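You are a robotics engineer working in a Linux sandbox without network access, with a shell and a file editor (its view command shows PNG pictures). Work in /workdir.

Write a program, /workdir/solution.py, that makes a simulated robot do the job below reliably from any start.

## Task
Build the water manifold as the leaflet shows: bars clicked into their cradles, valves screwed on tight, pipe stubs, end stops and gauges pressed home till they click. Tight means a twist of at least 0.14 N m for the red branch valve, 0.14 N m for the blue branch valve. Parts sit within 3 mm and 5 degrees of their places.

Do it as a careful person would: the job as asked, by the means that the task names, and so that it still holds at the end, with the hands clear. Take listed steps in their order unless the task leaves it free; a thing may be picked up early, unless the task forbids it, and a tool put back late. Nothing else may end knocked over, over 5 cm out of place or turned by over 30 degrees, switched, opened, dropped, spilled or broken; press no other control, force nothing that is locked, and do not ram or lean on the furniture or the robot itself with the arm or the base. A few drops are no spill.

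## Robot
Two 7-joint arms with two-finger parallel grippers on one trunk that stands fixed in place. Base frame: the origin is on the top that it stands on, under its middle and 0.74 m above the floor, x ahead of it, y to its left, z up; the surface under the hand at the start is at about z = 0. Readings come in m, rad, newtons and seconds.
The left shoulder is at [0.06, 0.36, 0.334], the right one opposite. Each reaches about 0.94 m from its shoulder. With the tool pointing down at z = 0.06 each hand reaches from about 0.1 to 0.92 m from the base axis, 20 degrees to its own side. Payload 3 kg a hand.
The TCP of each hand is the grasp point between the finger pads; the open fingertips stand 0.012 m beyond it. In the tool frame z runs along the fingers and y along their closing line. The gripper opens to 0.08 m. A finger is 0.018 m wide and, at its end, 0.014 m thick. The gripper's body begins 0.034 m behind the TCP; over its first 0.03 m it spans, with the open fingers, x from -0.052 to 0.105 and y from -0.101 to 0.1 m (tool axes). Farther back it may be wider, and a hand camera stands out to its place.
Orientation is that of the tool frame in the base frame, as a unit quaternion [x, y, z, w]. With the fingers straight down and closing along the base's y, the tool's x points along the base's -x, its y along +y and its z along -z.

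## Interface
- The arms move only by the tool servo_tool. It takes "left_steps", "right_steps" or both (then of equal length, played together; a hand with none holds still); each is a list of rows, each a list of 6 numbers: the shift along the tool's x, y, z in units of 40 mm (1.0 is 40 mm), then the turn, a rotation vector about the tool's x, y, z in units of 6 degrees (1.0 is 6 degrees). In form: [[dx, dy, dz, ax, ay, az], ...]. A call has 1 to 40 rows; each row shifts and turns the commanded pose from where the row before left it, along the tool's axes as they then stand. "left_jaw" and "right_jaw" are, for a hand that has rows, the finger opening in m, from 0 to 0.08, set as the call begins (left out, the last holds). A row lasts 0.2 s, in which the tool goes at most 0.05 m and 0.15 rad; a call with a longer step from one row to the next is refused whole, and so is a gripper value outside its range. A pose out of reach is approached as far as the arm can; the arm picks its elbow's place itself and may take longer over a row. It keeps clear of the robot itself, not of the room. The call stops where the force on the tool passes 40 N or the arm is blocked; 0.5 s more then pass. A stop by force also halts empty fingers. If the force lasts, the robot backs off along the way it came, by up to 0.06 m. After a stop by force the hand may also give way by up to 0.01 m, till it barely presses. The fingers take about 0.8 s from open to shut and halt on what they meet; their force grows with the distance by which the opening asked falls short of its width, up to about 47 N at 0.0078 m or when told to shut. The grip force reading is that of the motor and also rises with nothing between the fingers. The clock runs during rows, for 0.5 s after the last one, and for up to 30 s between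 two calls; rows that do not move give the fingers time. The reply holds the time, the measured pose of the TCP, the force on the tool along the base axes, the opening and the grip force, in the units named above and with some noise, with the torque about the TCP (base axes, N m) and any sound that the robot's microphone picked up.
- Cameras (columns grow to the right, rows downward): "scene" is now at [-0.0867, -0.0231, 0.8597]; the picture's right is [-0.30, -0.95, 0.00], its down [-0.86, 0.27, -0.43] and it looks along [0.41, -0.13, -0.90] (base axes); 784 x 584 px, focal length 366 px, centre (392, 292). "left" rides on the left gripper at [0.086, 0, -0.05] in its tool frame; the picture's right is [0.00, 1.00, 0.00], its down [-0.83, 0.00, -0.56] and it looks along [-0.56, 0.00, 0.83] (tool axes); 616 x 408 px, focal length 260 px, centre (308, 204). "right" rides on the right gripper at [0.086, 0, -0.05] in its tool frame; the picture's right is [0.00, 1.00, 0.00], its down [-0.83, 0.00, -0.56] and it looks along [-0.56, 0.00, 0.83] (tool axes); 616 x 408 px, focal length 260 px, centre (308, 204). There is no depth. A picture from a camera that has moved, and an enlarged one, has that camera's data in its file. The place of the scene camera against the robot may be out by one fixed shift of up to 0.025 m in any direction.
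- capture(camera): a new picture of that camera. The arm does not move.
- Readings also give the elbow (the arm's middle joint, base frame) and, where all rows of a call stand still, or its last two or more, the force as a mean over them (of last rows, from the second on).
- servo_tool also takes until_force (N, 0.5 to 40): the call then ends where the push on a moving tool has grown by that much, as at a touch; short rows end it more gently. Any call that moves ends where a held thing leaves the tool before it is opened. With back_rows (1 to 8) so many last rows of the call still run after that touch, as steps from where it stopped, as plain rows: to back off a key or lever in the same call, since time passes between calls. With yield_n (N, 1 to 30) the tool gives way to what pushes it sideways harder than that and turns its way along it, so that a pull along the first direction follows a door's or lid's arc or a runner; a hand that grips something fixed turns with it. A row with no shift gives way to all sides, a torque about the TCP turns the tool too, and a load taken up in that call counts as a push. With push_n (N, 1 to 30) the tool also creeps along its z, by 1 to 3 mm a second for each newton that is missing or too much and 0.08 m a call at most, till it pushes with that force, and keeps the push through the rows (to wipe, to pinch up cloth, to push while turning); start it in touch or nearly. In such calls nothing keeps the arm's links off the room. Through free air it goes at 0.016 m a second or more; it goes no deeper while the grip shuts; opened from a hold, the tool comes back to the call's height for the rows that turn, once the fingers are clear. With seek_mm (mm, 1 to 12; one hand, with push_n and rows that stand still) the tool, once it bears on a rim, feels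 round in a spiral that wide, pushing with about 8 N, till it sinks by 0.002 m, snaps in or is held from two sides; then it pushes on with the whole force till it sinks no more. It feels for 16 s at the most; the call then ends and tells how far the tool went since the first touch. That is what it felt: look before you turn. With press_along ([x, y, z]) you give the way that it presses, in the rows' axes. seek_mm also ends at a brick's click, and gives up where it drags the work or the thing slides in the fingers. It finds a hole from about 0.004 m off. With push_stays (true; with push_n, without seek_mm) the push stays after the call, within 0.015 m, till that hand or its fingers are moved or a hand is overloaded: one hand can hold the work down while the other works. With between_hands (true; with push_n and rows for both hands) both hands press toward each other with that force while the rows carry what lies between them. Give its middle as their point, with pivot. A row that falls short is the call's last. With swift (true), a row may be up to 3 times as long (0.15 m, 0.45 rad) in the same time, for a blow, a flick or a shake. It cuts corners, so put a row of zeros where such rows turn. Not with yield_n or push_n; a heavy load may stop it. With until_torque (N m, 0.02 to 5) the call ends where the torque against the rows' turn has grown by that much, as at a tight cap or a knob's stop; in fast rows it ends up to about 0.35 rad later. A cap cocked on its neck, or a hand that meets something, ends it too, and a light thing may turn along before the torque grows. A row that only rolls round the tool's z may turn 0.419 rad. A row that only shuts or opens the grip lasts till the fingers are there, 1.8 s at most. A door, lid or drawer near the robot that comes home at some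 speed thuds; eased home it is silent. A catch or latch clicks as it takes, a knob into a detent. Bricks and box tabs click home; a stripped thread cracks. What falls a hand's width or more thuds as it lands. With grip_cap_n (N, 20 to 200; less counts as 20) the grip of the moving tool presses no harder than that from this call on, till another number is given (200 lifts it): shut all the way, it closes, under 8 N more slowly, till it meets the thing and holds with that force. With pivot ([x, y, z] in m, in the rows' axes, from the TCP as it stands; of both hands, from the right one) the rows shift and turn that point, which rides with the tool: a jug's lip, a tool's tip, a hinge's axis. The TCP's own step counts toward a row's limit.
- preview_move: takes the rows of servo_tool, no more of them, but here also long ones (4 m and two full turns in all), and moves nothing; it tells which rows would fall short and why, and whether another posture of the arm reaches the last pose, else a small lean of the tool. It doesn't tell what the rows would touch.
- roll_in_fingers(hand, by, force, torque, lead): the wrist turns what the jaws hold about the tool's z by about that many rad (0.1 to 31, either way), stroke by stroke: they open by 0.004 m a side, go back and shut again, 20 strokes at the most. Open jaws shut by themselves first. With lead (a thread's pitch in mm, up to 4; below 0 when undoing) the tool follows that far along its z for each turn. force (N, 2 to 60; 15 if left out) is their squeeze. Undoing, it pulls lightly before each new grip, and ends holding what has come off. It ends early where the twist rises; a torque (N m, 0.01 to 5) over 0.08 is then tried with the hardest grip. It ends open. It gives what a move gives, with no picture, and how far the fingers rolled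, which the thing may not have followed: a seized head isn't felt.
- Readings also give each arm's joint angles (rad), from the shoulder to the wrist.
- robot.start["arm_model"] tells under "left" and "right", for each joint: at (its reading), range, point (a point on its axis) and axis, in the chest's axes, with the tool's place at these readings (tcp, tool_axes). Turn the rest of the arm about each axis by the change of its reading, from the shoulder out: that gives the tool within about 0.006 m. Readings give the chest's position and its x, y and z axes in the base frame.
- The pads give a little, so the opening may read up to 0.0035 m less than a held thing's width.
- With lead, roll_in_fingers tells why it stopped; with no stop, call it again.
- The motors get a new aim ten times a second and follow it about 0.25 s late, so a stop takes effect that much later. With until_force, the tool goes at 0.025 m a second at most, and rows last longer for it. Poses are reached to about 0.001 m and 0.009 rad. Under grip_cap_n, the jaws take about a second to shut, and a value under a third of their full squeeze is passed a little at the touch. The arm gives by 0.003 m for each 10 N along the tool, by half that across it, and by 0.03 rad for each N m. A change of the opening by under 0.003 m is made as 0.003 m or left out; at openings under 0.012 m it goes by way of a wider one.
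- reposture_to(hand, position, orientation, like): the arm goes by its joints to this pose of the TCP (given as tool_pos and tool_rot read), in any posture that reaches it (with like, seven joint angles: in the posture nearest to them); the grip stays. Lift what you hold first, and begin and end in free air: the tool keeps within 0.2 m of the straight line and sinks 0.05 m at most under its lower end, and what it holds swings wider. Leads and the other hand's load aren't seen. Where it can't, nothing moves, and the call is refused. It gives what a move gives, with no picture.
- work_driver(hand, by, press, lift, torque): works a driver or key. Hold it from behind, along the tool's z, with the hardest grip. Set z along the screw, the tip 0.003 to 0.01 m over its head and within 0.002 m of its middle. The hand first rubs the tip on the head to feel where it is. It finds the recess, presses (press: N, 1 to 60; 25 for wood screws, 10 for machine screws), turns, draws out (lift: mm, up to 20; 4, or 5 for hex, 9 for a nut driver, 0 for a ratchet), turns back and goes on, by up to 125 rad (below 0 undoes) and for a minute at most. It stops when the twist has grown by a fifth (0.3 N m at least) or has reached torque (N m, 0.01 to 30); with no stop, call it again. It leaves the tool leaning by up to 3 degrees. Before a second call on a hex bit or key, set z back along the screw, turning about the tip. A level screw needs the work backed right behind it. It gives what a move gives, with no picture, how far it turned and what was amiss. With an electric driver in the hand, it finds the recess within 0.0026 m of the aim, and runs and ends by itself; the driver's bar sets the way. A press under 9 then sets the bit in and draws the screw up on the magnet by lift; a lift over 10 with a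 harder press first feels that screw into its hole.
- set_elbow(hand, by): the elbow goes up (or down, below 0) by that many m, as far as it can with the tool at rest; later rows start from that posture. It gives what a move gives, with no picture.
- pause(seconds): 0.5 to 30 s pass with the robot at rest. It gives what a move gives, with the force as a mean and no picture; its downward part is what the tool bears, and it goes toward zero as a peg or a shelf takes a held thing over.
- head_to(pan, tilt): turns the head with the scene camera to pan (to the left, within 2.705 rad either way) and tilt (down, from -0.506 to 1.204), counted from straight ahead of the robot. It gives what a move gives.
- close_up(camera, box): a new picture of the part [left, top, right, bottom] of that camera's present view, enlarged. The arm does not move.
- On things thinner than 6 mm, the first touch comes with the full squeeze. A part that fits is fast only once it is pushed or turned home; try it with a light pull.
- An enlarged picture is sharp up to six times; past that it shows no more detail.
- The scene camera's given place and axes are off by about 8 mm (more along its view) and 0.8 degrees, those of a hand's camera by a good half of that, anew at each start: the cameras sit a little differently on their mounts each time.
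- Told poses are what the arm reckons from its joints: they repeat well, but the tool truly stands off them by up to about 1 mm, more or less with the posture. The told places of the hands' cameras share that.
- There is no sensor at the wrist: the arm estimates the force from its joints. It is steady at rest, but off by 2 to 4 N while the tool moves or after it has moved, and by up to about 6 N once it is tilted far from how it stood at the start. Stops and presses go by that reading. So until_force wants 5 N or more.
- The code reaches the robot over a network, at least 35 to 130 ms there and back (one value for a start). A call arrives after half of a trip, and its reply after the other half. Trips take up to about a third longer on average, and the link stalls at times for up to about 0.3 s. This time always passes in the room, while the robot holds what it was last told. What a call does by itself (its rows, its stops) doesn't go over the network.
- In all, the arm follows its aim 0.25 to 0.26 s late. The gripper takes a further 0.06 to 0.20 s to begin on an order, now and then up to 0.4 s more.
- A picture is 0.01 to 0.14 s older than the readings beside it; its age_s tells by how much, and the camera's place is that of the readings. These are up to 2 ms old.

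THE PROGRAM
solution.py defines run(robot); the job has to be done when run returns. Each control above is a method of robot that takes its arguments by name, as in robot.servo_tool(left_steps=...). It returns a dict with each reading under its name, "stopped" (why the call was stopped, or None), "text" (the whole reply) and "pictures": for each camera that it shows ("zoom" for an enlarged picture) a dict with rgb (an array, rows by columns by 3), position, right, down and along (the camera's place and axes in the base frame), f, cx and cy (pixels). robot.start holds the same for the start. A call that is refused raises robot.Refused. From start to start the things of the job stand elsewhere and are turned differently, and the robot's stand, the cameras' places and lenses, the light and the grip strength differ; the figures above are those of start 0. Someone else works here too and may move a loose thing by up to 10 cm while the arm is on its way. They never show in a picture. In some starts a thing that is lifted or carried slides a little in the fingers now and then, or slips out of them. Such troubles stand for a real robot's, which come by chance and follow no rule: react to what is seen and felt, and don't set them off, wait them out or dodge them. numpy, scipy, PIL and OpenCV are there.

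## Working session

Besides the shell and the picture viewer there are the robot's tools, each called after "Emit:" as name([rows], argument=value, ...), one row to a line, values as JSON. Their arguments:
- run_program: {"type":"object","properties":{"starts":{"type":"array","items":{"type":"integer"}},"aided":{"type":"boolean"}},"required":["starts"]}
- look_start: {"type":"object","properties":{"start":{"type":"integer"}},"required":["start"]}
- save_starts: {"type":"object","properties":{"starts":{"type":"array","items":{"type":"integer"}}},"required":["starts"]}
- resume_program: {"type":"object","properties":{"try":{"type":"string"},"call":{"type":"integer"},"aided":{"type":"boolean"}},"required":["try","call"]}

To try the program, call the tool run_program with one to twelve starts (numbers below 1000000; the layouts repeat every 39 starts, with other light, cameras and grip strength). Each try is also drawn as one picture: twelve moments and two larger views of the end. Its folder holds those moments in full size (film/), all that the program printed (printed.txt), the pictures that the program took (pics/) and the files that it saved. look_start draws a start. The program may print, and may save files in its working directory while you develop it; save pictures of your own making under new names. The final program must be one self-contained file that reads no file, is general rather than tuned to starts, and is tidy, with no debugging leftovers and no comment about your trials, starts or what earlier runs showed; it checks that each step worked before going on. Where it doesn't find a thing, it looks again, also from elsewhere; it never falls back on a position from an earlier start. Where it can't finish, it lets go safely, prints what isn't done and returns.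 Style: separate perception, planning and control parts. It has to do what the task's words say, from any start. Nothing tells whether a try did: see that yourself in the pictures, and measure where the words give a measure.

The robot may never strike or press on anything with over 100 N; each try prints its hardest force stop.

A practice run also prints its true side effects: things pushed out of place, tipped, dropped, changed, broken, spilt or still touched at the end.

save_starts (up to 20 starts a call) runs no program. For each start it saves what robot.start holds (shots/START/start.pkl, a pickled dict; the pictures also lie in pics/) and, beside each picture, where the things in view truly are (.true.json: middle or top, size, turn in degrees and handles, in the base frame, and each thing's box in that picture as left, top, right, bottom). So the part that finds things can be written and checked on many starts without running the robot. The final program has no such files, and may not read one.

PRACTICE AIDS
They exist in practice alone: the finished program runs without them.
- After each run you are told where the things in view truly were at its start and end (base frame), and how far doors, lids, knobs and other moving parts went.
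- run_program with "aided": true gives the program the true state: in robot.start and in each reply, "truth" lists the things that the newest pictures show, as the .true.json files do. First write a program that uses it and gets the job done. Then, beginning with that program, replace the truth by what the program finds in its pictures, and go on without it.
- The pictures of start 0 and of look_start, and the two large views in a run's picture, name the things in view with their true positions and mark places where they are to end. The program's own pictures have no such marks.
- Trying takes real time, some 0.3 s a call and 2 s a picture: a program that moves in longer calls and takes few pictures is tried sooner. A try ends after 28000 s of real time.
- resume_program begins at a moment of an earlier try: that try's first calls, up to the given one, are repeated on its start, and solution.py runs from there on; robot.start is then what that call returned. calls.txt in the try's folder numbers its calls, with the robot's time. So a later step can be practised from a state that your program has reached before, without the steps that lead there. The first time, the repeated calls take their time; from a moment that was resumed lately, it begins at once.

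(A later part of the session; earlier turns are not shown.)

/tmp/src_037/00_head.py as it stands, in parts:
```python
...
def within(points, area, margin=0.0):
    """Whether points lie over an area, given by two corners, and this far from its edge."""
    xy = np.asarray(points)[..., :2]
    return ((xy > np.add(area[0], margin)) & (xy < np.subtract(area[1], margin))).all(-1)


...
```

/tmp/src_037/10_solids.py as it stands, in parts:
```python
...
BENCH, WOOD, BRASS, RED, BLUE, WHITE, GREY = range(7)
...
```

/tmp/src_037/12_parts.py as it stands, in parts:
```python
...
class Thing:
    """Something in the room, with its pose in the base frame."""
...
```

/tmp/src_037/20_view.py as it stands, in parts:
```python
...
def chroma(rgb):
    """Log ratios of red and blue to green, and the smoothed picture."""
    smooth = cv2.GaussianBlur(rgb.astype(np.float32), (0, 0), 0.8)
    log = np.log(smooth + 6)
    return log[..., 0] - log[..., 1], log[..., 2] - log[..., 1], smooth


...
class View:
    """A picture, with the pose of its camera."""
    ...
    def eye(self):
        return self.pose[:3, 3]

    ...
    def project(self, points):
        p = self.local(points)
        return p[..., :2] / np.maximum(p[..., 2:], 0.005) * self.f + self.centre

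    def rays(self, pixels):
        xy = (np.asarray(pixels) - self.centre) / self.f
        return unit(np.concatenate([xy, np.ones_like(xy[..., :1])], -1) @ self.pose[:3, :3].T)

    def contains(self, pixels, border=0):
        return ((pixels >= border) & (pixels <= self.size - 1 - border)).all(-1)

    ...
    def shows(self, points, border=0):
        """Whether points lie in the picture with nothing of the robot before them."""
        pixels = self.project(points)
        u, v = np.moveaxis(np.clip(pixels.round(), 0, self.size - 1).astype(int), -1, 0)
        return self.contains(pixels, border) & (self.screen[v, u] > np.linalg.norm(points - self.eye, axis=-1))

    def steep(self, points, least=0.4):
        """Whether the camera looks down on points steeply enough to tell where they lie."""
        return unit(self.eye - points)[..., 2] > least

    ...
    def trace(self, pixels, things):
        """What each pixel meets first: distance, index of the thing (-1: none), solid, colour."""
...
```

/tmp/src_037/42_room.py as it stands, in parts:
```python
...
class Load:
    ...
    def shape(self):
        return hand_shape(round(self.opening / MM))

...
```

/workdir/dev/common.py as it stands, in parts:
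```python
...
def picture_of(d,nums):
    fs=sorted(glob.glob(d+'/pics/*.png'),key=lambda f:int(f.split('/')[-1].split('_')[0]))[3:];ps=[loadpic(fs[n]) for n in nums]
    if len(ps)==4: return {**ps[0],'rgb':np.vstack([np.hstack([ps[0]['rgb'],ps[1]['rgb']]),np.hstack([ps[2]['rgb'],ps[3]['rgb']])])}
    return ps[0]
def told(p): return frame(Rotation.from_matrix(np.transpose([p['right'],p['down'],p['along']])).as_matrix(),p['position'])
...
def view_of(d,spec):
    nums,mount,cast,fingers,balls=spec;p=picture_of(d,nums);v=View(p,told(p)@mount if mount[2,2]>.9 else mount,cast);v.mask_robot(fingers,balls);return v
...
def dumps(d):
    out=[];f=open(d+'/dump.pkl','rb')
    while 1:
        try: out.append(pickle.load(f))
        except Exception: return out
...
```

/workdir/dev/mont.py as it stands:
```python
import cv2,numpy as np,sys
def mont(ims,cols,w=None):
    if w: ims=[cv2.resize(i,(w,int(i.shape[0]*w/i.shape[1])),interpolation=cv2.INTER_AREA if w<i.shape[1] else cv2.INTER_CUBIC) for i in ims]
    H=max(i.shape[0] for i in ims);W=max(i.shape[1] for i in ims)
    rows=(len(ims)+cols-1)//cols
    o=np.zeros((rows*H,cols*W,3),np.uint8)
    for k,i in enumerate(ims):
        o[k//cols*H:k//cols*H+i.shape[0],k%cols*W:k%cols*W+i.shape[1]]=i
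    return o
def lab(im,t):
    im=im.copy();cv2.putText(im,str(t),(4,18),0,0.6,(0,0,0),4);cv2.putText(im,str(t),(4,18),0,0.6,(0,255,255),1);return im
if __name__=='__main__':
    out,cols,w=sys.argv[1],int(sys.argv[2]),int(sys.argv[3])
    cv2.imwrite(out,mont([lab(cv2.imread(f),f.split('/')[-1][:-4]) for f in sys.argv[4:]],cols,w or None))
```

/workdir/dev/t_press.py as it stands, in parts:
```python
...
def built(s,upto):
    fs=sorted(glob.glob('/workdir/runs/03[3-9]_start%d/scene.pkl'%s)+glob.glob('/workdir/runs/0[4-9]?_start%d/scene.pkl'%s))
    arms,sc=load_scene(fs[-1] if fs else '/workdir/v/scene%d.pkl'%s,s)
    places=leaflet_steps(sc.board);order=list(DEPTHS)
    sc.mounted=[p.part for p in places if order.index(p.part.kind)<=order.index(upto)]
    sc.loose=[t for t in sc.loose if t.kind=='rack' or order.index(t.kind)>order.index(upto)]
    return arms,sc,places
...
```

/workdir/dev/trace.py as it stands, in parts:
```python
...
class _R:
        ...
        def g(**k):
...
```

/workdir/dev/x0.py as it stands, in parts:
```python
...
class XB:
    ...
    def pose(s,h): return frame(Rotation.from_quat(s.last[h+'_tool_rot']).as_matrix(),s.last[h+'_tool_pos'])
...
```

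View /tmp/m.png

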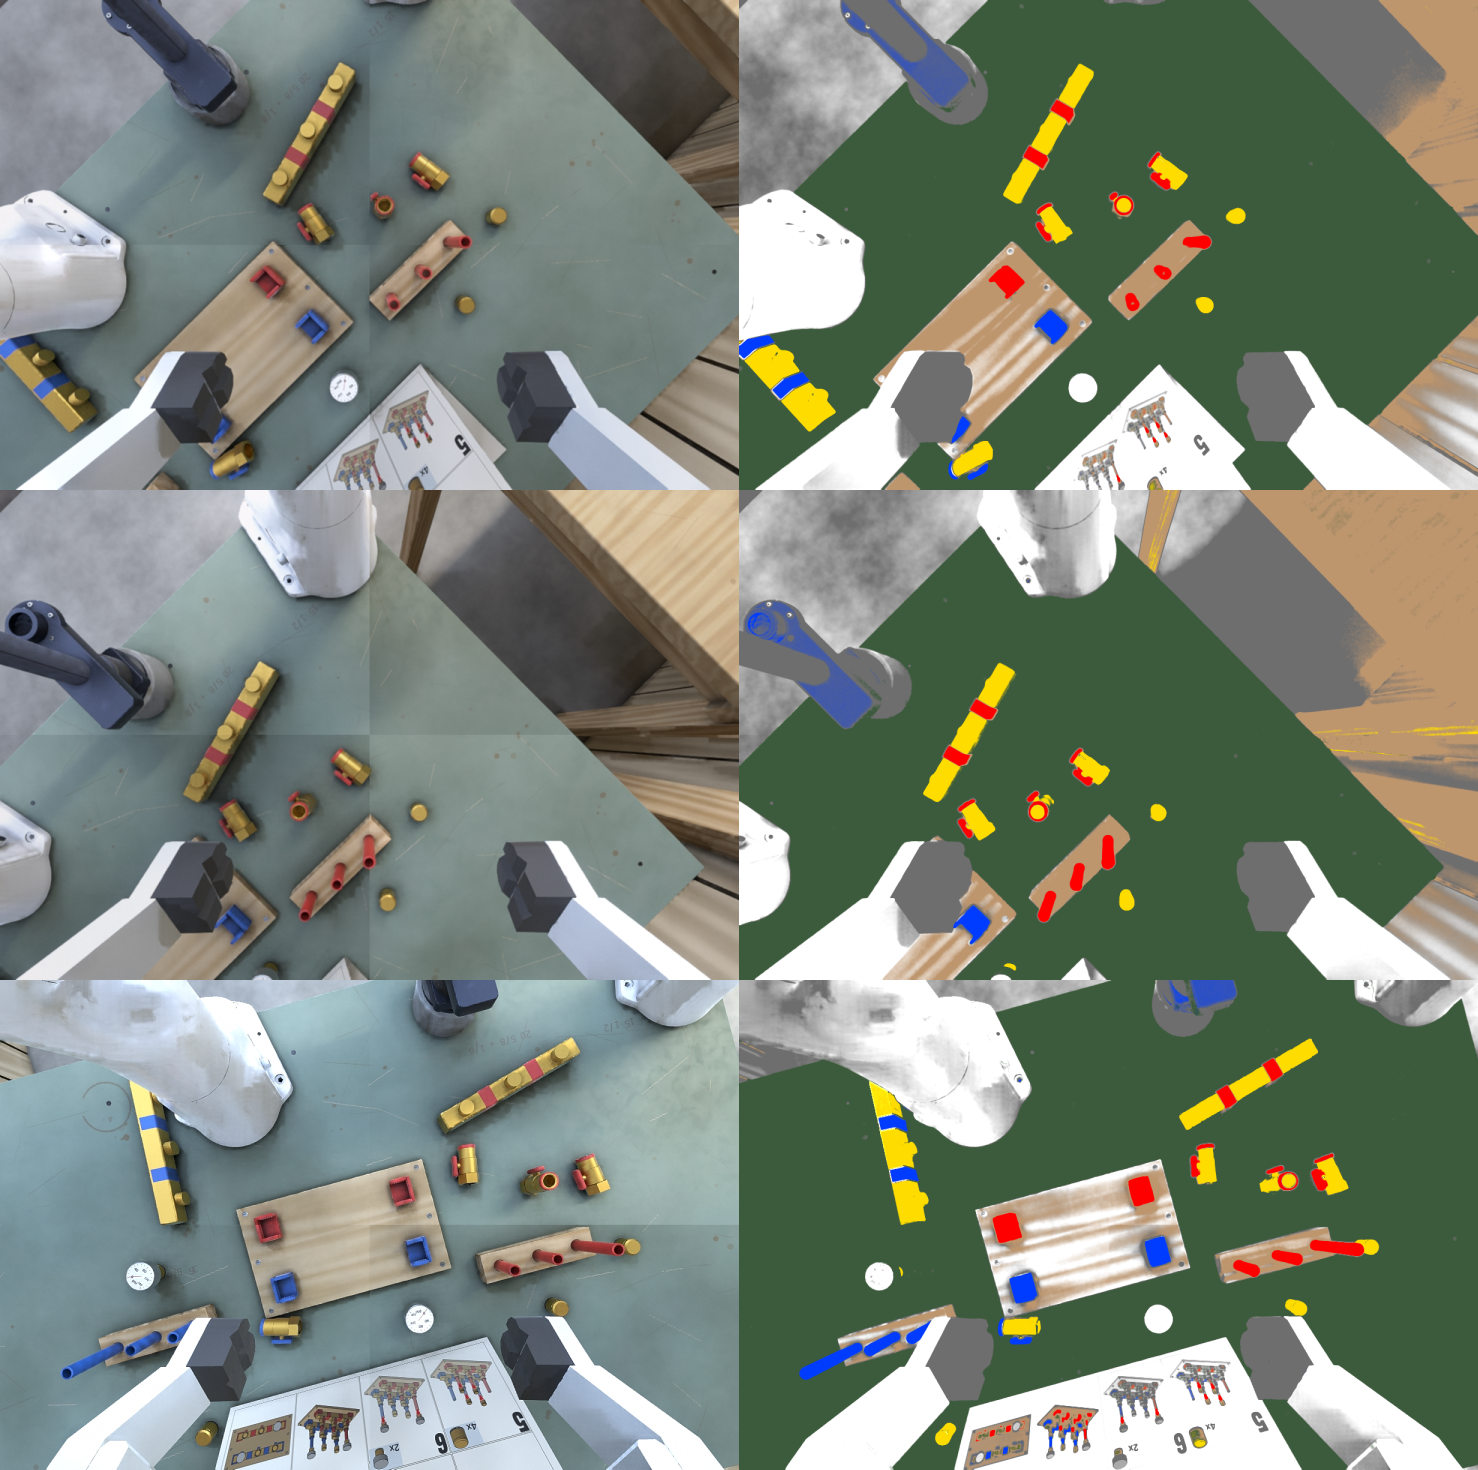

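```bash
cd /workdir && cat > dev/t_col.py <<'EOF'
from common import *
# per camera: chroma samples per class from the survey views
out={}
ds={}
for d in sorted(glob.glob('/workdir/runs/03[3-9]_start*')+glob.glob('/workdir/runs/04?_start*')): ds[int(d.split('start')[1])]=d
old=pickle.load(open('/workdir/v/col.pkl','rb')) if os.path.exists('/workdir/v/col.pkl') else {}
for s,d in sorted(ds.items()):
    if (s,0) in old: out[s,0],out[s,1]=old[s,0],old[s,1];continue
    if not os.path.exists(d+'/scene.pkl') or not os.path.exists(d+'/dump.pkl'): continue
    D=pickle.load(open(d+'/dump.pkl','rb'));things=[Thing(*t) for t in pickle.load(open(d+'/scene.pkl','rb'))]
    bench=[t for t in things if t.kind=='board'][0].pose[:2,3]+np.array([(-0.3,-0.6),(0.3,0.6)])
    casts=[];groups={}
    for spec in D[2]:
        if spec[2] not in casts: casts.append(spec[2])
        groups.setdefault(casts.index(spec[2]),[]).append(spec)
    for c,specs in groups.items():
        S={}
        for spec in specs:
            v=view_of(d,spec);r,b,sm=chroma(v.rgb);g=np.stack(np.meshgrid(np.arange(2,v.size[0]-2,4),np.arange(2,v.size[1]-2,4)),-1);sh=g.shape[:2];g=g.reshape(-1,2)
            depth,own,sol,col=v.trace(g,things);rays=v.rays(g);dep=np.where(np.isfinite(depth),depth,-v.eye[2]/np.minimum(rays[:,2],-.01));P=v.eye+rays*dep[:,None]
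            ok=v.shows(P)&v.steep(P,.6)&within(P,bench)
            lab_=np.where(ok,col,9).reshape(sh).astype('u1');same=(cv2.erode(lab_,np.ones((3,3)))==cv2.dilate(lab_,np.ones((3,3)))).ravel()
            for k in (BENCH,WOOD,BRASS,RED,BLUE,WHITE):
                m=ok&same&(col==k);u=g[m];S.setdefault(k,[]).append(np.c_[r[u[:,1],u[:,0]],b[u[:,1],u[:,0]],sm[u[:,1],u[:,0]].mean(-1)])
        out[s,c]={k:np.concatenate(x)[::1+len(np.concatenate(x))//4000].astype('f4') for k,x in S.items()};out[s,c]['cast']=casts[c]
pickle.dump(out,open('/workdir/v/col.pkl','wb'))
for key,S in out.items():
    print(key,'%.3f'%S['cast'],' '.join('%s %.2f %.2f %3.0f|'%(n,*np.median(S[k],0)) for n,k in (('be',BENCH),('wo',WOOD),('br',BRASS),('re',RED),('bl',BLUE),('wh',WHITE)) if len(S[k])))
EOF
timeout 570 python3 dev/t_col.py; grep -n "BENCH, " src/10_solids.py
```

```text
(0, 0) -0.026 be -0.08 -0.09 131| wo 0.14 -0.23 154| br 0.19 -0.68 130| re 0.87 -0.03  84| bl -0.37 0.53  78| wh 0.01 -0.03 211|
(0, 1) -0.035 be -0.08 -0.06 128| wo 0.15 -0.21 172| br 0.21 -0.68 127| re 0.91 -0.05  76| bl -0.32 0.52  95| wh 0.02 -0.02 211|
(1, 0) -0.008 be -0.09 -0.09  91| wo 0.15 -0.25 114| br 0.21 -0.71  94| re 0.89 -0.05  58| bl -0.37 0.53  57| wh 0.02 -0.05 158|
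(1, 1) -0.026 be -0.08 -0.08  88| wo 0.16 -0.24 110| br 0.23 -0.70  93| re 0.93 -0.04  48| bl -0.32 0.52  59| wh 0.03 -0.04 149|
(2, 0) 0.013 be -0.13 -0.06 100| wo 0.09 -0.20 133| br 0.16 -0.66 112| re 0.81 0.00  68| bl -0.33 0.52  61| wh -0.03 -0.01 187|
(2, 1) -0.001 be -0.12 -0.06 106| wo 0.11 -0.21 139| br 0.19 -0.68 116| re 0.91 -0.05  62| bl -0.35 0.53  71| wh -0.01 -0.02 188|
(3, 0) -0.011 be -0.11 -0.06  98| wo 0.13 -0.21 127| br 0.20 -0.68 104| re 0.80 -0.00  64| bl -0.35 0.55  65| wh -0.00 -0.01 184|
(3, 1) 0.016 be -0.13 -0.06  94| wo 0.10 -0.22 115| br 0.17 -0.67 108| re 0.91 -0.03  52| bl -0.39 0.55  64| wh -0.02 -0.02 157|
(6, 0) -0.027 be -0.11 -0.03 109| wo 0.12 -0.18 133| br 0.18 -0.63 110| re 0.85 0.02  64| bl -0.36 0.57  65| wh 0.00 0.01 190|
(6, 1) -0.063 be -0.06 -0.06  98| wo 0.17 -0.21 130| br 0.25 -0.68 114| re 0.94 -0.02  60| bl -0.30 0.54  68| wh 0.06 -0.03 174|
(7, 0) 0.004 be -0.11 -0.08  87| wo 0.13 -0.24 110| br 0.19 -0.68  87| re 0.85 -0.01  57| bl -0.42 0.55  55| wh -0.02 -0.02 143|
(7, 1) -0.027 be -0.10 -0.05  82| wo 0.15 -0.22 113| br 0.19 -0.64  96| re 0.93 -0.04  47| bl -0.37 0.57  60| wh 0.02 -0.02 150|
(9, 0) 0.037 be -0.13 -0.11  95| wo 0.11 -0.27 121| br 0.17 -0.73 105| re 0.80 -0.06  62| bl -0.38 0.51  61| wh -0.01 -0.07 149|
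(9, 1) 0.029 be -0.12 -0.10  95| wo 0.11 -0.26 121| br 0.18 -0.71 112| re 0.87 -0.06  55| bl -0.36 0.50  65| wh -0.01 -0.06 142|
(10, 0) -0.021 be -0.09 -0.08 111| wo 0.15 -0.23 133| br 0.21 -0.68 115| re 0.84 -0.02  68| bl -0.33 0.53  65| wh 0.01 -0.03 196|
(10, 1) 0.003 be -0.13 -0.04 103| wo 0.11 -0.20 128| br 0.18 -0.66 112| re 0.88 -0.01  57| bl -0.41 0.58  74| wh -0.02 -0.01 169|
(13, 0) -0.019 be -0.09 -0.08 101| wo 0.15 -0.23 125| br 0.21 -0.69 113| re 0.83 -0.02  63| bl -0.35 0.54  65| wh 0.02 -0.04 172|
(13, 1) 0.000 be 0.01 -0.11 104| wo 0.24 -0.27 132| br 0.31 -0.72 116| re 1.03 -0.08  61| bl -0.24 0.50  71| wh 0.11 -0.08 158|
(14, 0) -0.077 be -0.05 -0.04  92| wo 0.18 -0.21 116| br 0.25 -0.67  97| re 0.93 -0.00  60| bl -0.28 0.56  55| wh 0.05 -0.01 157|
(14, 1) -0.029 be -0.11 -0.03  99| wo 0.12 -0.17 136| br 0.20 -0.64 109| re 0.89 0.01  59| bl -0.35 0.57  70| wh -0.00 0.01 178|
(15, 0) 0.039 be -0.15 -0.07  96| wo 0.08 -0.22 129| br 0.16 -0.69 104| re 0.81 -0.02  65| bl -0.36 0.51  60| wh -0.04 -0.02 186|
(15, 1) 0.029 be -0.16 -0.05 100| wo 0.08 -0.20 132| br 0.15 -0.67 110| re 0.90 -0.01  60| bl -0.39 0.55  73| wh -0.05 0.00 182|
(16, 0) -0.055 be -0.04 -0.10 109| wo 0.19 -0.25 133| br 0.25 -0.70 113| re 0.90 -0.06  65| bl -0.26 0.49  61| wh 0.06 -0.05 199|
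(16, 1) -0.005 be -0.11 -0.06  98| wo 0.12 -0.22 126| br 0.18 -0.66 115| re 0.91 -0.04  58| bl -0.33 0.50  68| wh 0.00 -0.03 156|
(17, 0) 0.017 be -0.12 -0.09 109| wo 0.12 -0.25 138| br 0.18 -0.71 113| re 0.82 -0.04  71| bl -0.36 0.52  67| wh -0.01 -0.05 188|
(17, 1) 0.021 be -0.14 -0.06 111| wo 0.09 -0.21 145| br 0.16 -0.67 125| re 0.87 -0.03  69| bl -0.39 0.54  78| wh -0.03 -0.02 187|
(18, 0) -0.004 be -0.13 -0.04 112| wo 0.10 -0.19 136| br 0.17 -0.66 107| re 0.83 0.01  68| bl -0.40 0.58  72| wh -0.02 0.00 184|
(18, 1) 0.034 be -0.14 -0.08 105| wo 0.09 -0.23 138| br 0.16 -0.69 114| re 0.86 -0.03  63| bl -0.40 0.53  76| wh -0.03 -0.04 177|
(19, 0) 0.038 be -0.14 -0.08 103| wo 0.08 -0.23 135| br 0.16 -0.71 102| re 0.87 -0.06  68| bl -0.40 0.53  63| wh -0.03 -0.04 182|
(19, 1) -0.010 be -0.08 -0.10  92| wo 0.14 -0.25 136| br 0.22 -0.72 110| re 0.87 -0.05  57| bl -0.31 0.48  70| wh 0.02 -0.05 179|
(20, 0) -0.017 be -0.09 -0.08 101| wo 0.14 -0.23 122| br 0.21 -0.69 101| re 0.89 -0.02  62| bl -0.36 0.54  57| wh 0.01 -0.02 168|
(20, 1) 0.016 be -0.16 -0.02  97| wo 0.08 -0.18 130| br 0.15 -0.63 110| re 0.83 0.00  57| bl -0.41 0.58  72| wh -0.05 0.02 164|
(21, 0) -0.009 be -0.09 -0.09  98| wo 0.14 -0.24 125| br 0.22 -0.70  99| re 0.89 -0.04  68| bl -0.38 0.54  63| wh 0.02 -0.04 162|
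(21, 1) -0.015 be -0.10 -0.06  89| wo 0.13 -0.22 121| br 0.20 -0.67 100| re 0.87 -0.03  53| bl -0.36 0.55  65| wh 0.01 -0.02 171|
(22, 0) -0.037 be -0.11 -0.02 124| wo 0.13 -0.17 159| br 0.19 -0.63 127| re 0.81 0.03  84| bl -0.34 0.58  81| wh 0.01 0.01 214|
(22, 1) -0.011 be -0.13 -0.03 128| wo 0.10 -0.17 157| br 0.17 -0.63 139| re 0.89 0.01  73| bl -0.37 0.56  88| wh -0.01 0.00 207|
(23, 0) -0.008 be -0.11 -0.06  91| wo 0.13 -0.22 113| br 0.19 -0.68  94| re 0.85 -0.01  56| bl -0.35 0.55  54| wh -0.00 -0.01 163|
(23, 1) 0.055 be -0.18 -0.04  94| wo 0.05 -0.20 125| br 0.12 -0.66 102| re 0.80 -0.01  58| bl -0.44 0.56  64| wh -0.07 -0.01 154|
(24, 0) -0.021 be -0.10 -0.06 121| wo 0.13 -0.21 147| br 0.19 -0.65 115| re 0.86 -0.00  73| bl -0.40 0.57  80| wh 0.01 -0.02 185|
(24, 1) -0.015 be -0.11 -0.06 102| wo 0.12 -0.20 140| br 0.19 -0.65 124| re 0.90 -0.02  63| bl -0.38 0.56  77| wh 0.01 -0.03 177|
(25, 0) 0.022 be -0.11 -0.12 111| wo 0.13 -0.27 139| br 0.19 -0.74 125| re 0.81 -0.08  72| bl -0.34 0.48  70| wh 0.01 -0.08 193|
(25, 1) 0.020 be -0.12 -0.09 111| wo 0.11 -0.24 138| br 0.18 -0.71 120| re 0.89 -0.05  63| bl -0.38 0.52  79| wh -0.00 -0.05 171|
(26, 0) 0.007 be -0.14 -0.04 129| wo 0.09 -0.19 138| br 0.15 -0.64 114| re 0.85 -0.01  68| bl -0.41 0.56  71| wh -0.04 0.00 179|
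(26, 1) 0.016 be -0.16 -0.02 109| wo 0.07 -0.16 154| br 0.14 -0.62 124| re 0.84 0.01  69| bl -0.39 0.55  86| wh -0.04 0.01 166|
(27, 0) 0.007 be -0.13 -0.05 104| wo 0.10 -0.21 129| br 0.17 -0.66 102| re 0.82 0.00  65| bl -0.39 0.56  66| wh -0.03 -0.01 180|
(27, 1) 0.017 be -0.15 -0.04 104| wo 0.09 -0.20 133| br 0.15 -0.65 114| re 0.87 -0.02  59| bl -0.38 0.55  72| wh -0.03 -0.01 174|
(28, 0) -0.013 be -0.10 -0.08  94| wo 0.14 -0.23 116| br 0.20 -0.69  99| re 0.86 -0.03  61| bl -0.37 0.55  59| wh 0.01 -0.03 161|
(28, 1) 0.017 be -0.12 -0.09 111| wo 0.12 -0.25 140| br 0.19 -0.70 126| re 0.88 -0.06  65| bl -0.38 0.51  76| wh -0.00 -0.06 178|
(29, 0) -0.005 be -0.13 -0.04  92| wo 0.11 -0.20 119| br 0.18 -0.66 102| re 0.80 0.01  60| bl -0.37 0.56  60| wh -0.01 -0.00 164|
(29, 1) 0.016 be -0.16 -0.02 108| wo 0.08 -0.18 132| br 0.14 -0.62 122| re 0.87 0.02  60| bl -0.39 0.57  78| wh -0.04 0.01 163|
(30, 0) 0.005 be -0.18 0.02  84| wo 0.06 -0.13 111| br 0.13 -0.58  91| re 0.77 0.08  50| bl -0.41 0.62  52| wh -0.06 0.06 151|
(30, 1) 0.008 be -0.17 0.01  98| wo 0.07 -0.15 126| br 0.14 -0.60 108| re 0.86 0.05  57| bl -0.39 0.59  69| wh -0.05 0.04 165|
(31, 0) 0.016 be -0.10 -0.13 105| wo 0.14 -0.28 130| br 0.19 -0.73 102| re 0.86 -0.10  62| bl -0.30 0.46  61| wh 0.01 -0.07 186|
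(31, 1) -0.020 be -0.08 -0.09  93| wo 0.16 -0.25 121| br 0.23 -0.71 109| re 0.93 -0.07  53| bl -0.31 0.50  68| wh 0.03 -0.06 163|
(32, 0) -0.006 be -0.08 -0.11  96| wo 0.15 -0.27 119| br 0.21 -0.71  94| re 0.92 -0.06  63| bl -0.41 0.54  59| wh 0.02 -0.07 156|
(32, 1) 0.003 be -0.11 -0.08  95| wo 0.13 -0.25 129| br 0.19 -0.68 101| re 0.90 -0.06  63| bl -0.37 0.53  67| wh 0.01 -0.06 168|
(33, 0) 0.016 be -0.11 -0.11 117| wo 0.12 -0.25 154| br 0.19 -0.71 132| re 0.84 -0.06  75| bl -0.32 0.48  71| wh -0.00 -0.06 199|
(33, 1) -0.034 be -0.04 -0.13 112| wo 0.18 -0.27 150| br 0.25 -0.74 132| re 0.96 -0.10  73| bl -0.27 0.46  74| wh 0.07 -0.09 173|
(34, 0) -0.002 be -0.11 -0.07 114| wo 0.11 -0.21 143| br 0.18 -0.67 111| re 0.87 -0.03  69| bl -0.39 0.55  71| wh -0.00 -0.03 189|
(34, 1) 0.025 be -0.15 -0.05 103| wo 0.08 -0.20 139| br 0.14 -0.64 121| re 0.80 -0.02  63| bl -0.38 0.52  72| wh -0.03 -0.02 180|
(35, 0) 0.007 be -0.14 -0.03 107| wo 0.09 -0.19 134| br 0.15 -0.63 126| re 0.75 0.02  66| bl -0.39 0.57  69| wh -0.03 0.01 175|
(35, 1) 0.003 be -0.14 -0.03 102| wo 0.10 -0.19 123| br 0.16 -0.64 111| re 0.89 0.00  56| bl -0.40 0.58  73| wh -0.02 0.00 159|
(36, 0) 0.023 be -0.12 -0.09 107| wo 0.11 -0.26 135| br 0.17 -0.71 112| re 0.82 -0.05  69| bl -0.41 0.53  69| wh -0.01 -0.06 174|
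(36, 1) 0.034 be -0.15 -0.07  85| wo 0.09 -0.22 116| br 0.15 -0.68  99| re 0.87 -0.03  49| bl -0.42 0.55  64| wh -0.04 -0.03 156|
(37, 0) -0.008 be -0.12 -0.05 101| wo 0.12 -0.22 125| br 0.19 -0.67 109| re 0.80 -0.00  64| bl -0.37 0.56  66| wh -0.01 -0.01 180|
(37, 1) -0.024 be -0.09 -0.06 100| wo 0.14 -0.22 127| br 0.21 -0.68 110| re 0.92 -0.02  58| bl -0.37 0.56  73| wh 0.02 -0.02 161|
(38, 0) -0.030 be -0.08 -0.08 120| wo 0.15 -0.23 145| br 0.22 -0.69 127| re 0.89 -0.03  76| bl -0.34 0.53  71| wh 0.02 -0.03 221|
(38, 1) -0.002 be -0.11 -0.06  96| wo 0.12 -0.22 129| br 0.20 -0.68 109| re 0.91 -0.05  58| bl -0.35 0.53  66| wh -0.01 -0.02 168|
(39, 0) 0.006 be -0.15 -0.02 123| wo 0.08 -0.16 155| br 0.14 -0.62 124| re 0.79 0.04  79| bl -0.39 0.57  76| wh -0.04 0.02 215|
(39, 1) 0.041 be -0.20 0.00 117| wo 0.04 -0.14 148| br 0.11 -0.61 115| re 0.82 0.03  67| bl -0.44 0.59  87| wh -0.08 0.04 210|
(40, 0) -0.014 be -0.09 -0.09 116| wo 0.14 -0.25 143| br 0.20 -0.72 108| re 0.91 -0.06  74| bl -0.41 0.55  75| wh 0.02 -0.06 183|
(40, 1) 0.010 be -0.11 -0.09 113| wo 0.11 -0.22 157| br 0.18 -0.69 125| re 0.90 -0.04  70| bl -0.36 0.51  81| wh -0.00 -0.04 182|
(41, 0) -0.019 be -0.06 -0.13 100| wo 0.17 -0.27 136| br 0.24 -0.75 110| re 0.88 -0.07  69| bl -0.29 0.48  65| wh 0.04 -0.07 189|
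(41, 1) 0.002 be -0.10 -0.10 107| wo 0.13 -0.24 141| br 0.20 -0.72 116| re 0.94 -0.07  68| bl -0.34 0.49  73| wh 0.01 -0.05 191|
(42, 0) -0.001 be -0.12 -0.06 109| wo 0.11 -0.22 139| br 0.20 -0.69 102| re 0.87 -0.02  70| bl -0.44 0.58  76| wh -0.01 -0.02 162|
(42, 1) 0.026 be -0.15 -0.05  96| wo 0.07 -0.19 135| br 0.15 -0.65 114| re 0.85 0.00  61| bl -0.42 0.56  75| wh -0.04 -0.01 185|
(43, 0) 0.029 be -0.16 -0.04 135| wo 0.07 -0.18 164| br 0.14 -0.63 136| re 0.80 0.00  88| bl -0.43 0.57  84| wh -0.05 0.00 211|
(43, 1) 0.022 be -0.15 -0.05 122| wo 0.08 -0.19 159| br 0.15 -0.63 150| re 0.82 -0.02  73| bl -0.39 0.53  87| wh -0.03 -0.01 203|
(44, 0) -0.016 be -0.08 -0.09  96| wo 0.16 -0.25 120| br 0.23 -0.72 100| re 0.90 -0.05  60| bl -0.32 0.51  59| wh 0.02 -0.05 170|
(44, 1) -0.037 be -0.05 -0.11  94| wo 0.18 -0.26 126| br 0.25 -0.73 105| re 0.94 -0.08  59| bl -0.30 0.50  65| wh 0.05 -0.07 153|
(46, 0) 0.000 be -0.11 -0.07 128| wo 0.12 -0.22 158| br 0.18 -0.69 134| re 0.79 -0.02  83| bl -0.35 0.52  78| wh -0.00 -0.03 223|
(46, 1) -0.002 be -0.12 -0.06 124| wo 0.11 -0.21 159| br 0.18 -0.66 142| re 0.89 -0.02  74| bl -0.35 0.53  88| wh -0.00 -0.02 209|
(49, 0) -0.009 be -0.11 -0.06 100| wo 0.13 -0.22 124| br 0.19 -0.68 109| re 0.80 -0.01  60| bl -0.35 0.54  63| wh -0.01 -0.01 191|
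(49, 1) -0.027 be -0.09 -0.07 100| wo 0.15 -0.23 120| br 0.22 -0.69 106| re 0.96 -0.03  54| bl -0.36 0.56  69| wh 0.02 -0.03 168|
(50, 0) -0.008 be -0.10 -0.08 100| wo 0.13 -0.23 124| br 0.21 -0.70 101| re 0.88 -0.03  62| bl -0.36 0.53  61| wh -0.00 -0.02 188|
(50, 1) 0.003 be -0.12 -0.06 103| wo 0.11 -0.21 141| br 0.18 -0.67 115| re 0.87 -0.04  66| bl -0.36 0.54  72| wh -0.01 -0.02 183|
(51, 0) -0.030 be -0.11 -0.02 108| wo 0.12 -0.18 137| br 0.19 -0.63 113| re 0.84 0.03  71| bl -0.35 0.58  69| wh -0.00 0.02 200|
(51, 1) -0.012 be -0.13 -0.01 108| wo 0.10 -0.16 139| br 0.18 -0.63 114| re 0.89 0.02  64| bl -0.39 0.58  74| wh -0.02 0.02 186|
(52, 0) -0.041 be -0.09 -0.04  90| wo 0.15 -0.20 110| br 0.22 -0.67  93| re 0.87 -0.01  56| bl -0.36 0.58  56| wh 0.02 -0.01 158|
(52, 1) -0.041 be -0.08 -0.05  91| wo 0.15 -0.21 114| br 0.23 -0.66 103| re 0.95 -0.01  51| bl -0.35 0.57  64| wh 0.03 -0.02 144|
7:BENCH, WOOD, BRASS, RED, BLUE, WHITE, GREY = range(7)
```

Emit:
save_starts(starts=[1000,1001,1002,1003,1004,1005,1006,1007,1008,1009,1010,1011,1012,1013,1014,1015,1016,1017,1018,1019])

```text
shots/1000: start.pkl, pics/000_scene.true.json, pics/000_right.true.json, pics/000_left.true.json
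shots/1001: start.pkl, pics/000_scene.true.json, pics/000_right.true.json, pics/000_left.true.json
shots/1002: start.pkl, pics/000_scene.true.json, pics/000_right.true.json, pics/000_left.true.json
shots/1003: start.pkl, pics/000_scene.true.json, pics/000_right.true.json, pics/000_left.true.json
shots/1004: start.pkl, pics/000_scene.true.json, pics/000_right.true.json, pics/000_left.true.json
shots/1005: start.pkl, pics/000_scene.true.json, pics/000_right.true.json, pics/000_left.true.json
shots/1006: start.pkl, pics/000_scene.true.json, pics/000_right.true.json, pics/000_left.true.json
shots/1007: start.pkl, pics/000_scene.true.json, pics/000_right.true.json, pics/000_left.true.json
shots/1008: start.pkl, pics/000_scene.true.json, pics/000_right.true.json, pics/000_left.true.json
shots/1009: start.pkl, pics/000_scene.true.json, pics/000_right.true.json, pics/000_left.true.json
shots/1010: start.pkl, pics/000_scene.true.json, pics/000_right.true.json, pics/000_left.true.json
shots/1011: start.pkl, pics/000_scene.true.json, pics/000_right.true.json, pics/000_left.true.json
shots/1012: start.pkl, pics/000_scene.true.json, pics/000_right.true.json, pics/000_left.true.json
shots/1013: start.pkl, pics/000_scene.true.json, pics/000_right.true.json, pics/000_left.true.json
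shots/1014: start.pkl, pics/000_scene.true.json, pics/000_right.true.json, pics/000_left.true.json
shots/1015: start.pkl, pics/000_scene.true.json, pics/000_right.true.json, pics/000_left.true.json
shots/1016: start.pkl, pics/000_scene.true.json, pics/000_right.true.json, pics/000_left.true.json
shots/1017: start.pkl, pics/000_scene.true.json, pics/000_right.true.json, pics/000_left.true.json
shots/1018: start.pkl, pics/000_scene.true.json, pics/000_right.true.json, pics/000_left.true.json
shots/1019: start.pkl, pics/000_scene.true.json, pics/000_right.true.json, pics/000_left.true.json
```

```bash
cd /workdir && cat > /tmp/a.py <<'EOF'
import sys;sys.path.insert(0,'/workdir/dev')
from common import *
d='/workdir/runs/037_start47';ims=[]
for k in range(4):
    p=picture_of(d,list(range(4*k,4*k+4)));v=View(p,told(p),0.);r,b,sm=chroma(v.rgb)
    def at(pts):
        u=v.project(np.array(pts)).round().astype(int);u=u[v.contains(u)];return np.median(np.c_[r[u[:,1],u[:,0]],b[u[:,1],u[:,0]],sm[u[:,1],u[:,0]].mean(-1)],0).round(2) if len(u) else None
    g=lambda x0,x1,y0,y1,z:[(x,y,z) for x in np.linspace(x0,x1,30) for y in np.linspace(y0,y1,30)]
    print(k,'board',at(g(.25,.38,-.32,-.18,.012)),'bench all',at(g(.05,.5,-.42,.42,0)),'near',at(g(.15,.21,-.32,-.18,0)),at(g(.42,.48,-.32,-.2,0)),'far',at(g(.45,.6,.25,.35,0)))
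    c=lambda x,m:((x-m)*600+128).clip(0,255).astype('u1')
    ims.append(cv2.resize(np.hstack([c(r,-.1),c(b,-.06)]),None,fx=.6,fy=.6,interpolation=cv2.INTER_AREA))
cv2.imwrite('/tmp/m.png',np.vstack([ims[0],ims[2]]))
EOF
python3 /tmp/a.py
```

```text
0 board [  0.09  -0.13 150.57] bench all [ -0.1   -0.02 119.89] near [ -0.13  -0.01 121.53] [ -0.15   0.02 112.03] far [ -0.1   -0.04 131.37]
1 board [  0.01   0.   143.49] bench all [ -0.1   -0.01 120.08] near [ -0.14   0.01 108.11] [-0.15  0.02 98.18] far [ -0.1   -0.04 140.63]
2 board [  0.05  -0.12 172.73] bench all [ -0.14  -0.01 142.41] near [ -0.18   0.03 131.96] [ -0.18   0.03 130.21] far [ -0.16  -0.01 136.  ]
3 board [  0.05  -0.12 173.06] bench all [ -0.14  -0.   143.3 ] near [ -0.19   0.03 128.53] [ -0.19   0.03 134.11] far [-0.09  0.05 90.22]
```

View /tmp/m.png

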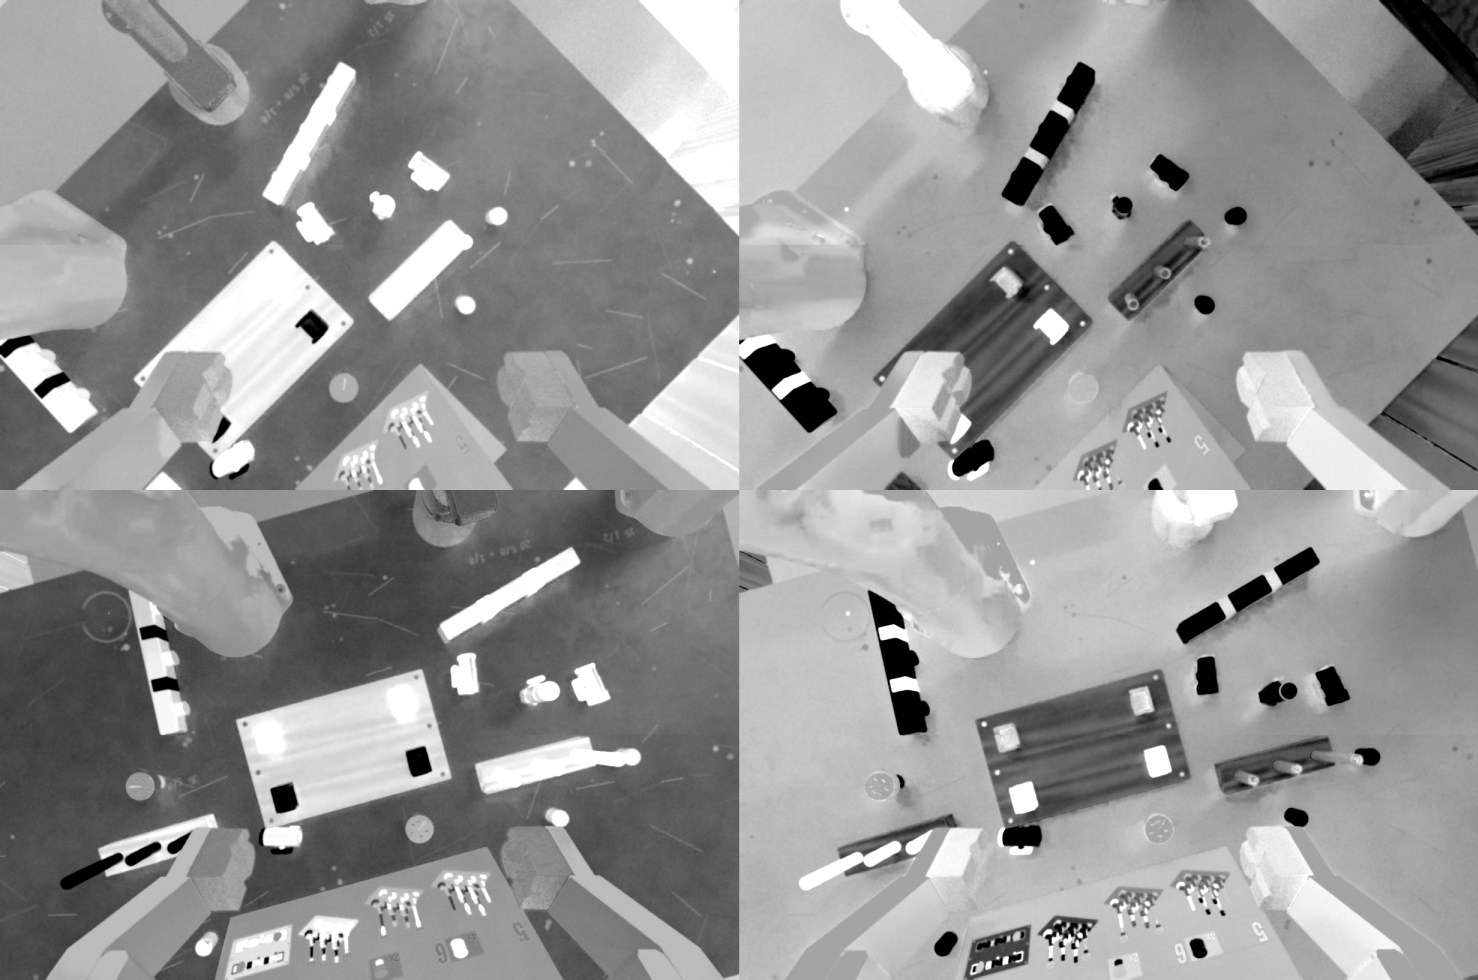

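```bash
cd /workdir && cat > /tmp/a.py <<'EOF'
import sys;sys.path.insert(0,'/workdir/dev')
from common import *
C=pickle.load(open('/workdir/v/col.pkl','rb'))
ref=np.mean([np.median(S[BENCH],0)[:2] for S in C.values()],0);print('ref',ref)
F={'red':lambda r,b:r+.3*b,'blue':lambda r,b:b-.5*r,'brass':lambda r,b:.5*r-b-.45*np.maximum(r,0),'bench':lambda r,b:-r-.6*b,'wood':lambda r,b:r-b}
N=dict(zip((BENCH,WOOD,BRASS,RED,BLUE,WHITE),'bench wood brass red blue white'.split()))
for name,pairs in (('red',(RED,BRASS,WOOD)),('blue',(BLUE,BENCH,WHITE)),('brass',(BRASS,WOOD)),('bench',(BENCH,WHITE,WOOD)),('wood',(WOOD,WHITE))):
  for mode in ('old','new'):
    row=[]
    for j,k in enumerate(pairs):
        q=[]
        for S in C.values():
            if len(S[k])<20: continue
            off=np.array([.6,.66])*S['cast'] if mode=='old' else ref-np.median(S[BENCH],0)[:2]
            q.append(np.percentile(F[name](*(S[k][:,:2]+off).T),10 if j==0 else 90))
        row.append('%s p%d: %.3f %.3f %.3f'%(N[k],10 if j==0 else 90,*np.percentile(q,[0,50,100])))
    print(name,mode,' | '.join(row))
EOF
python3 /tmp/a.py
```

```text
ref [-0.113 -0.064]
red old red p10: 0.542 0.664 0.843 | brass p90: -0.004 0.022 0.131 | wood p90: 0.045 0.078 0.188
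red new red p10: 0.539 0.667 0.771 | brass p90: 0.006 0.024 0.035 | wood p90: 0.063 0.080 0.088
blue old blue p10: 0.375 0.544 0.672 | bench p90: -0.107 0.010 0.135 | white p90: -0.111 -0.009 0.112
blue new blue p10: 0.403 0.544 0.693 | bench p90: 0.002 0.007 0.047 | white p90: -0.026 -0.007 0.043
brass old brass p10: 0.435 0.602 0.715 | wood p90: 0.144 0.258 0.340
brass new brass p10: 0.434 0.606 0.645 | wood p90: 0.238 0.254 0.276
bench old bench p10: 0.045 0.139 0.143 | white p90: -0.061 0.031 0.045 | wood p90: -0.064 0.027 0.040
bench new bench p10: 0.122 0.136 0.140 | white p90: 0.019 0.027 0.040 | wood p90: 0.012 0.024 0.035
wood old wood p10: 0.137 0.294 0.463 | white p90: -0.081 0.334 0.573
wood new wood p10: 0.254 0.293 0.326 | white p90: 0.001 0.360 0.436
```

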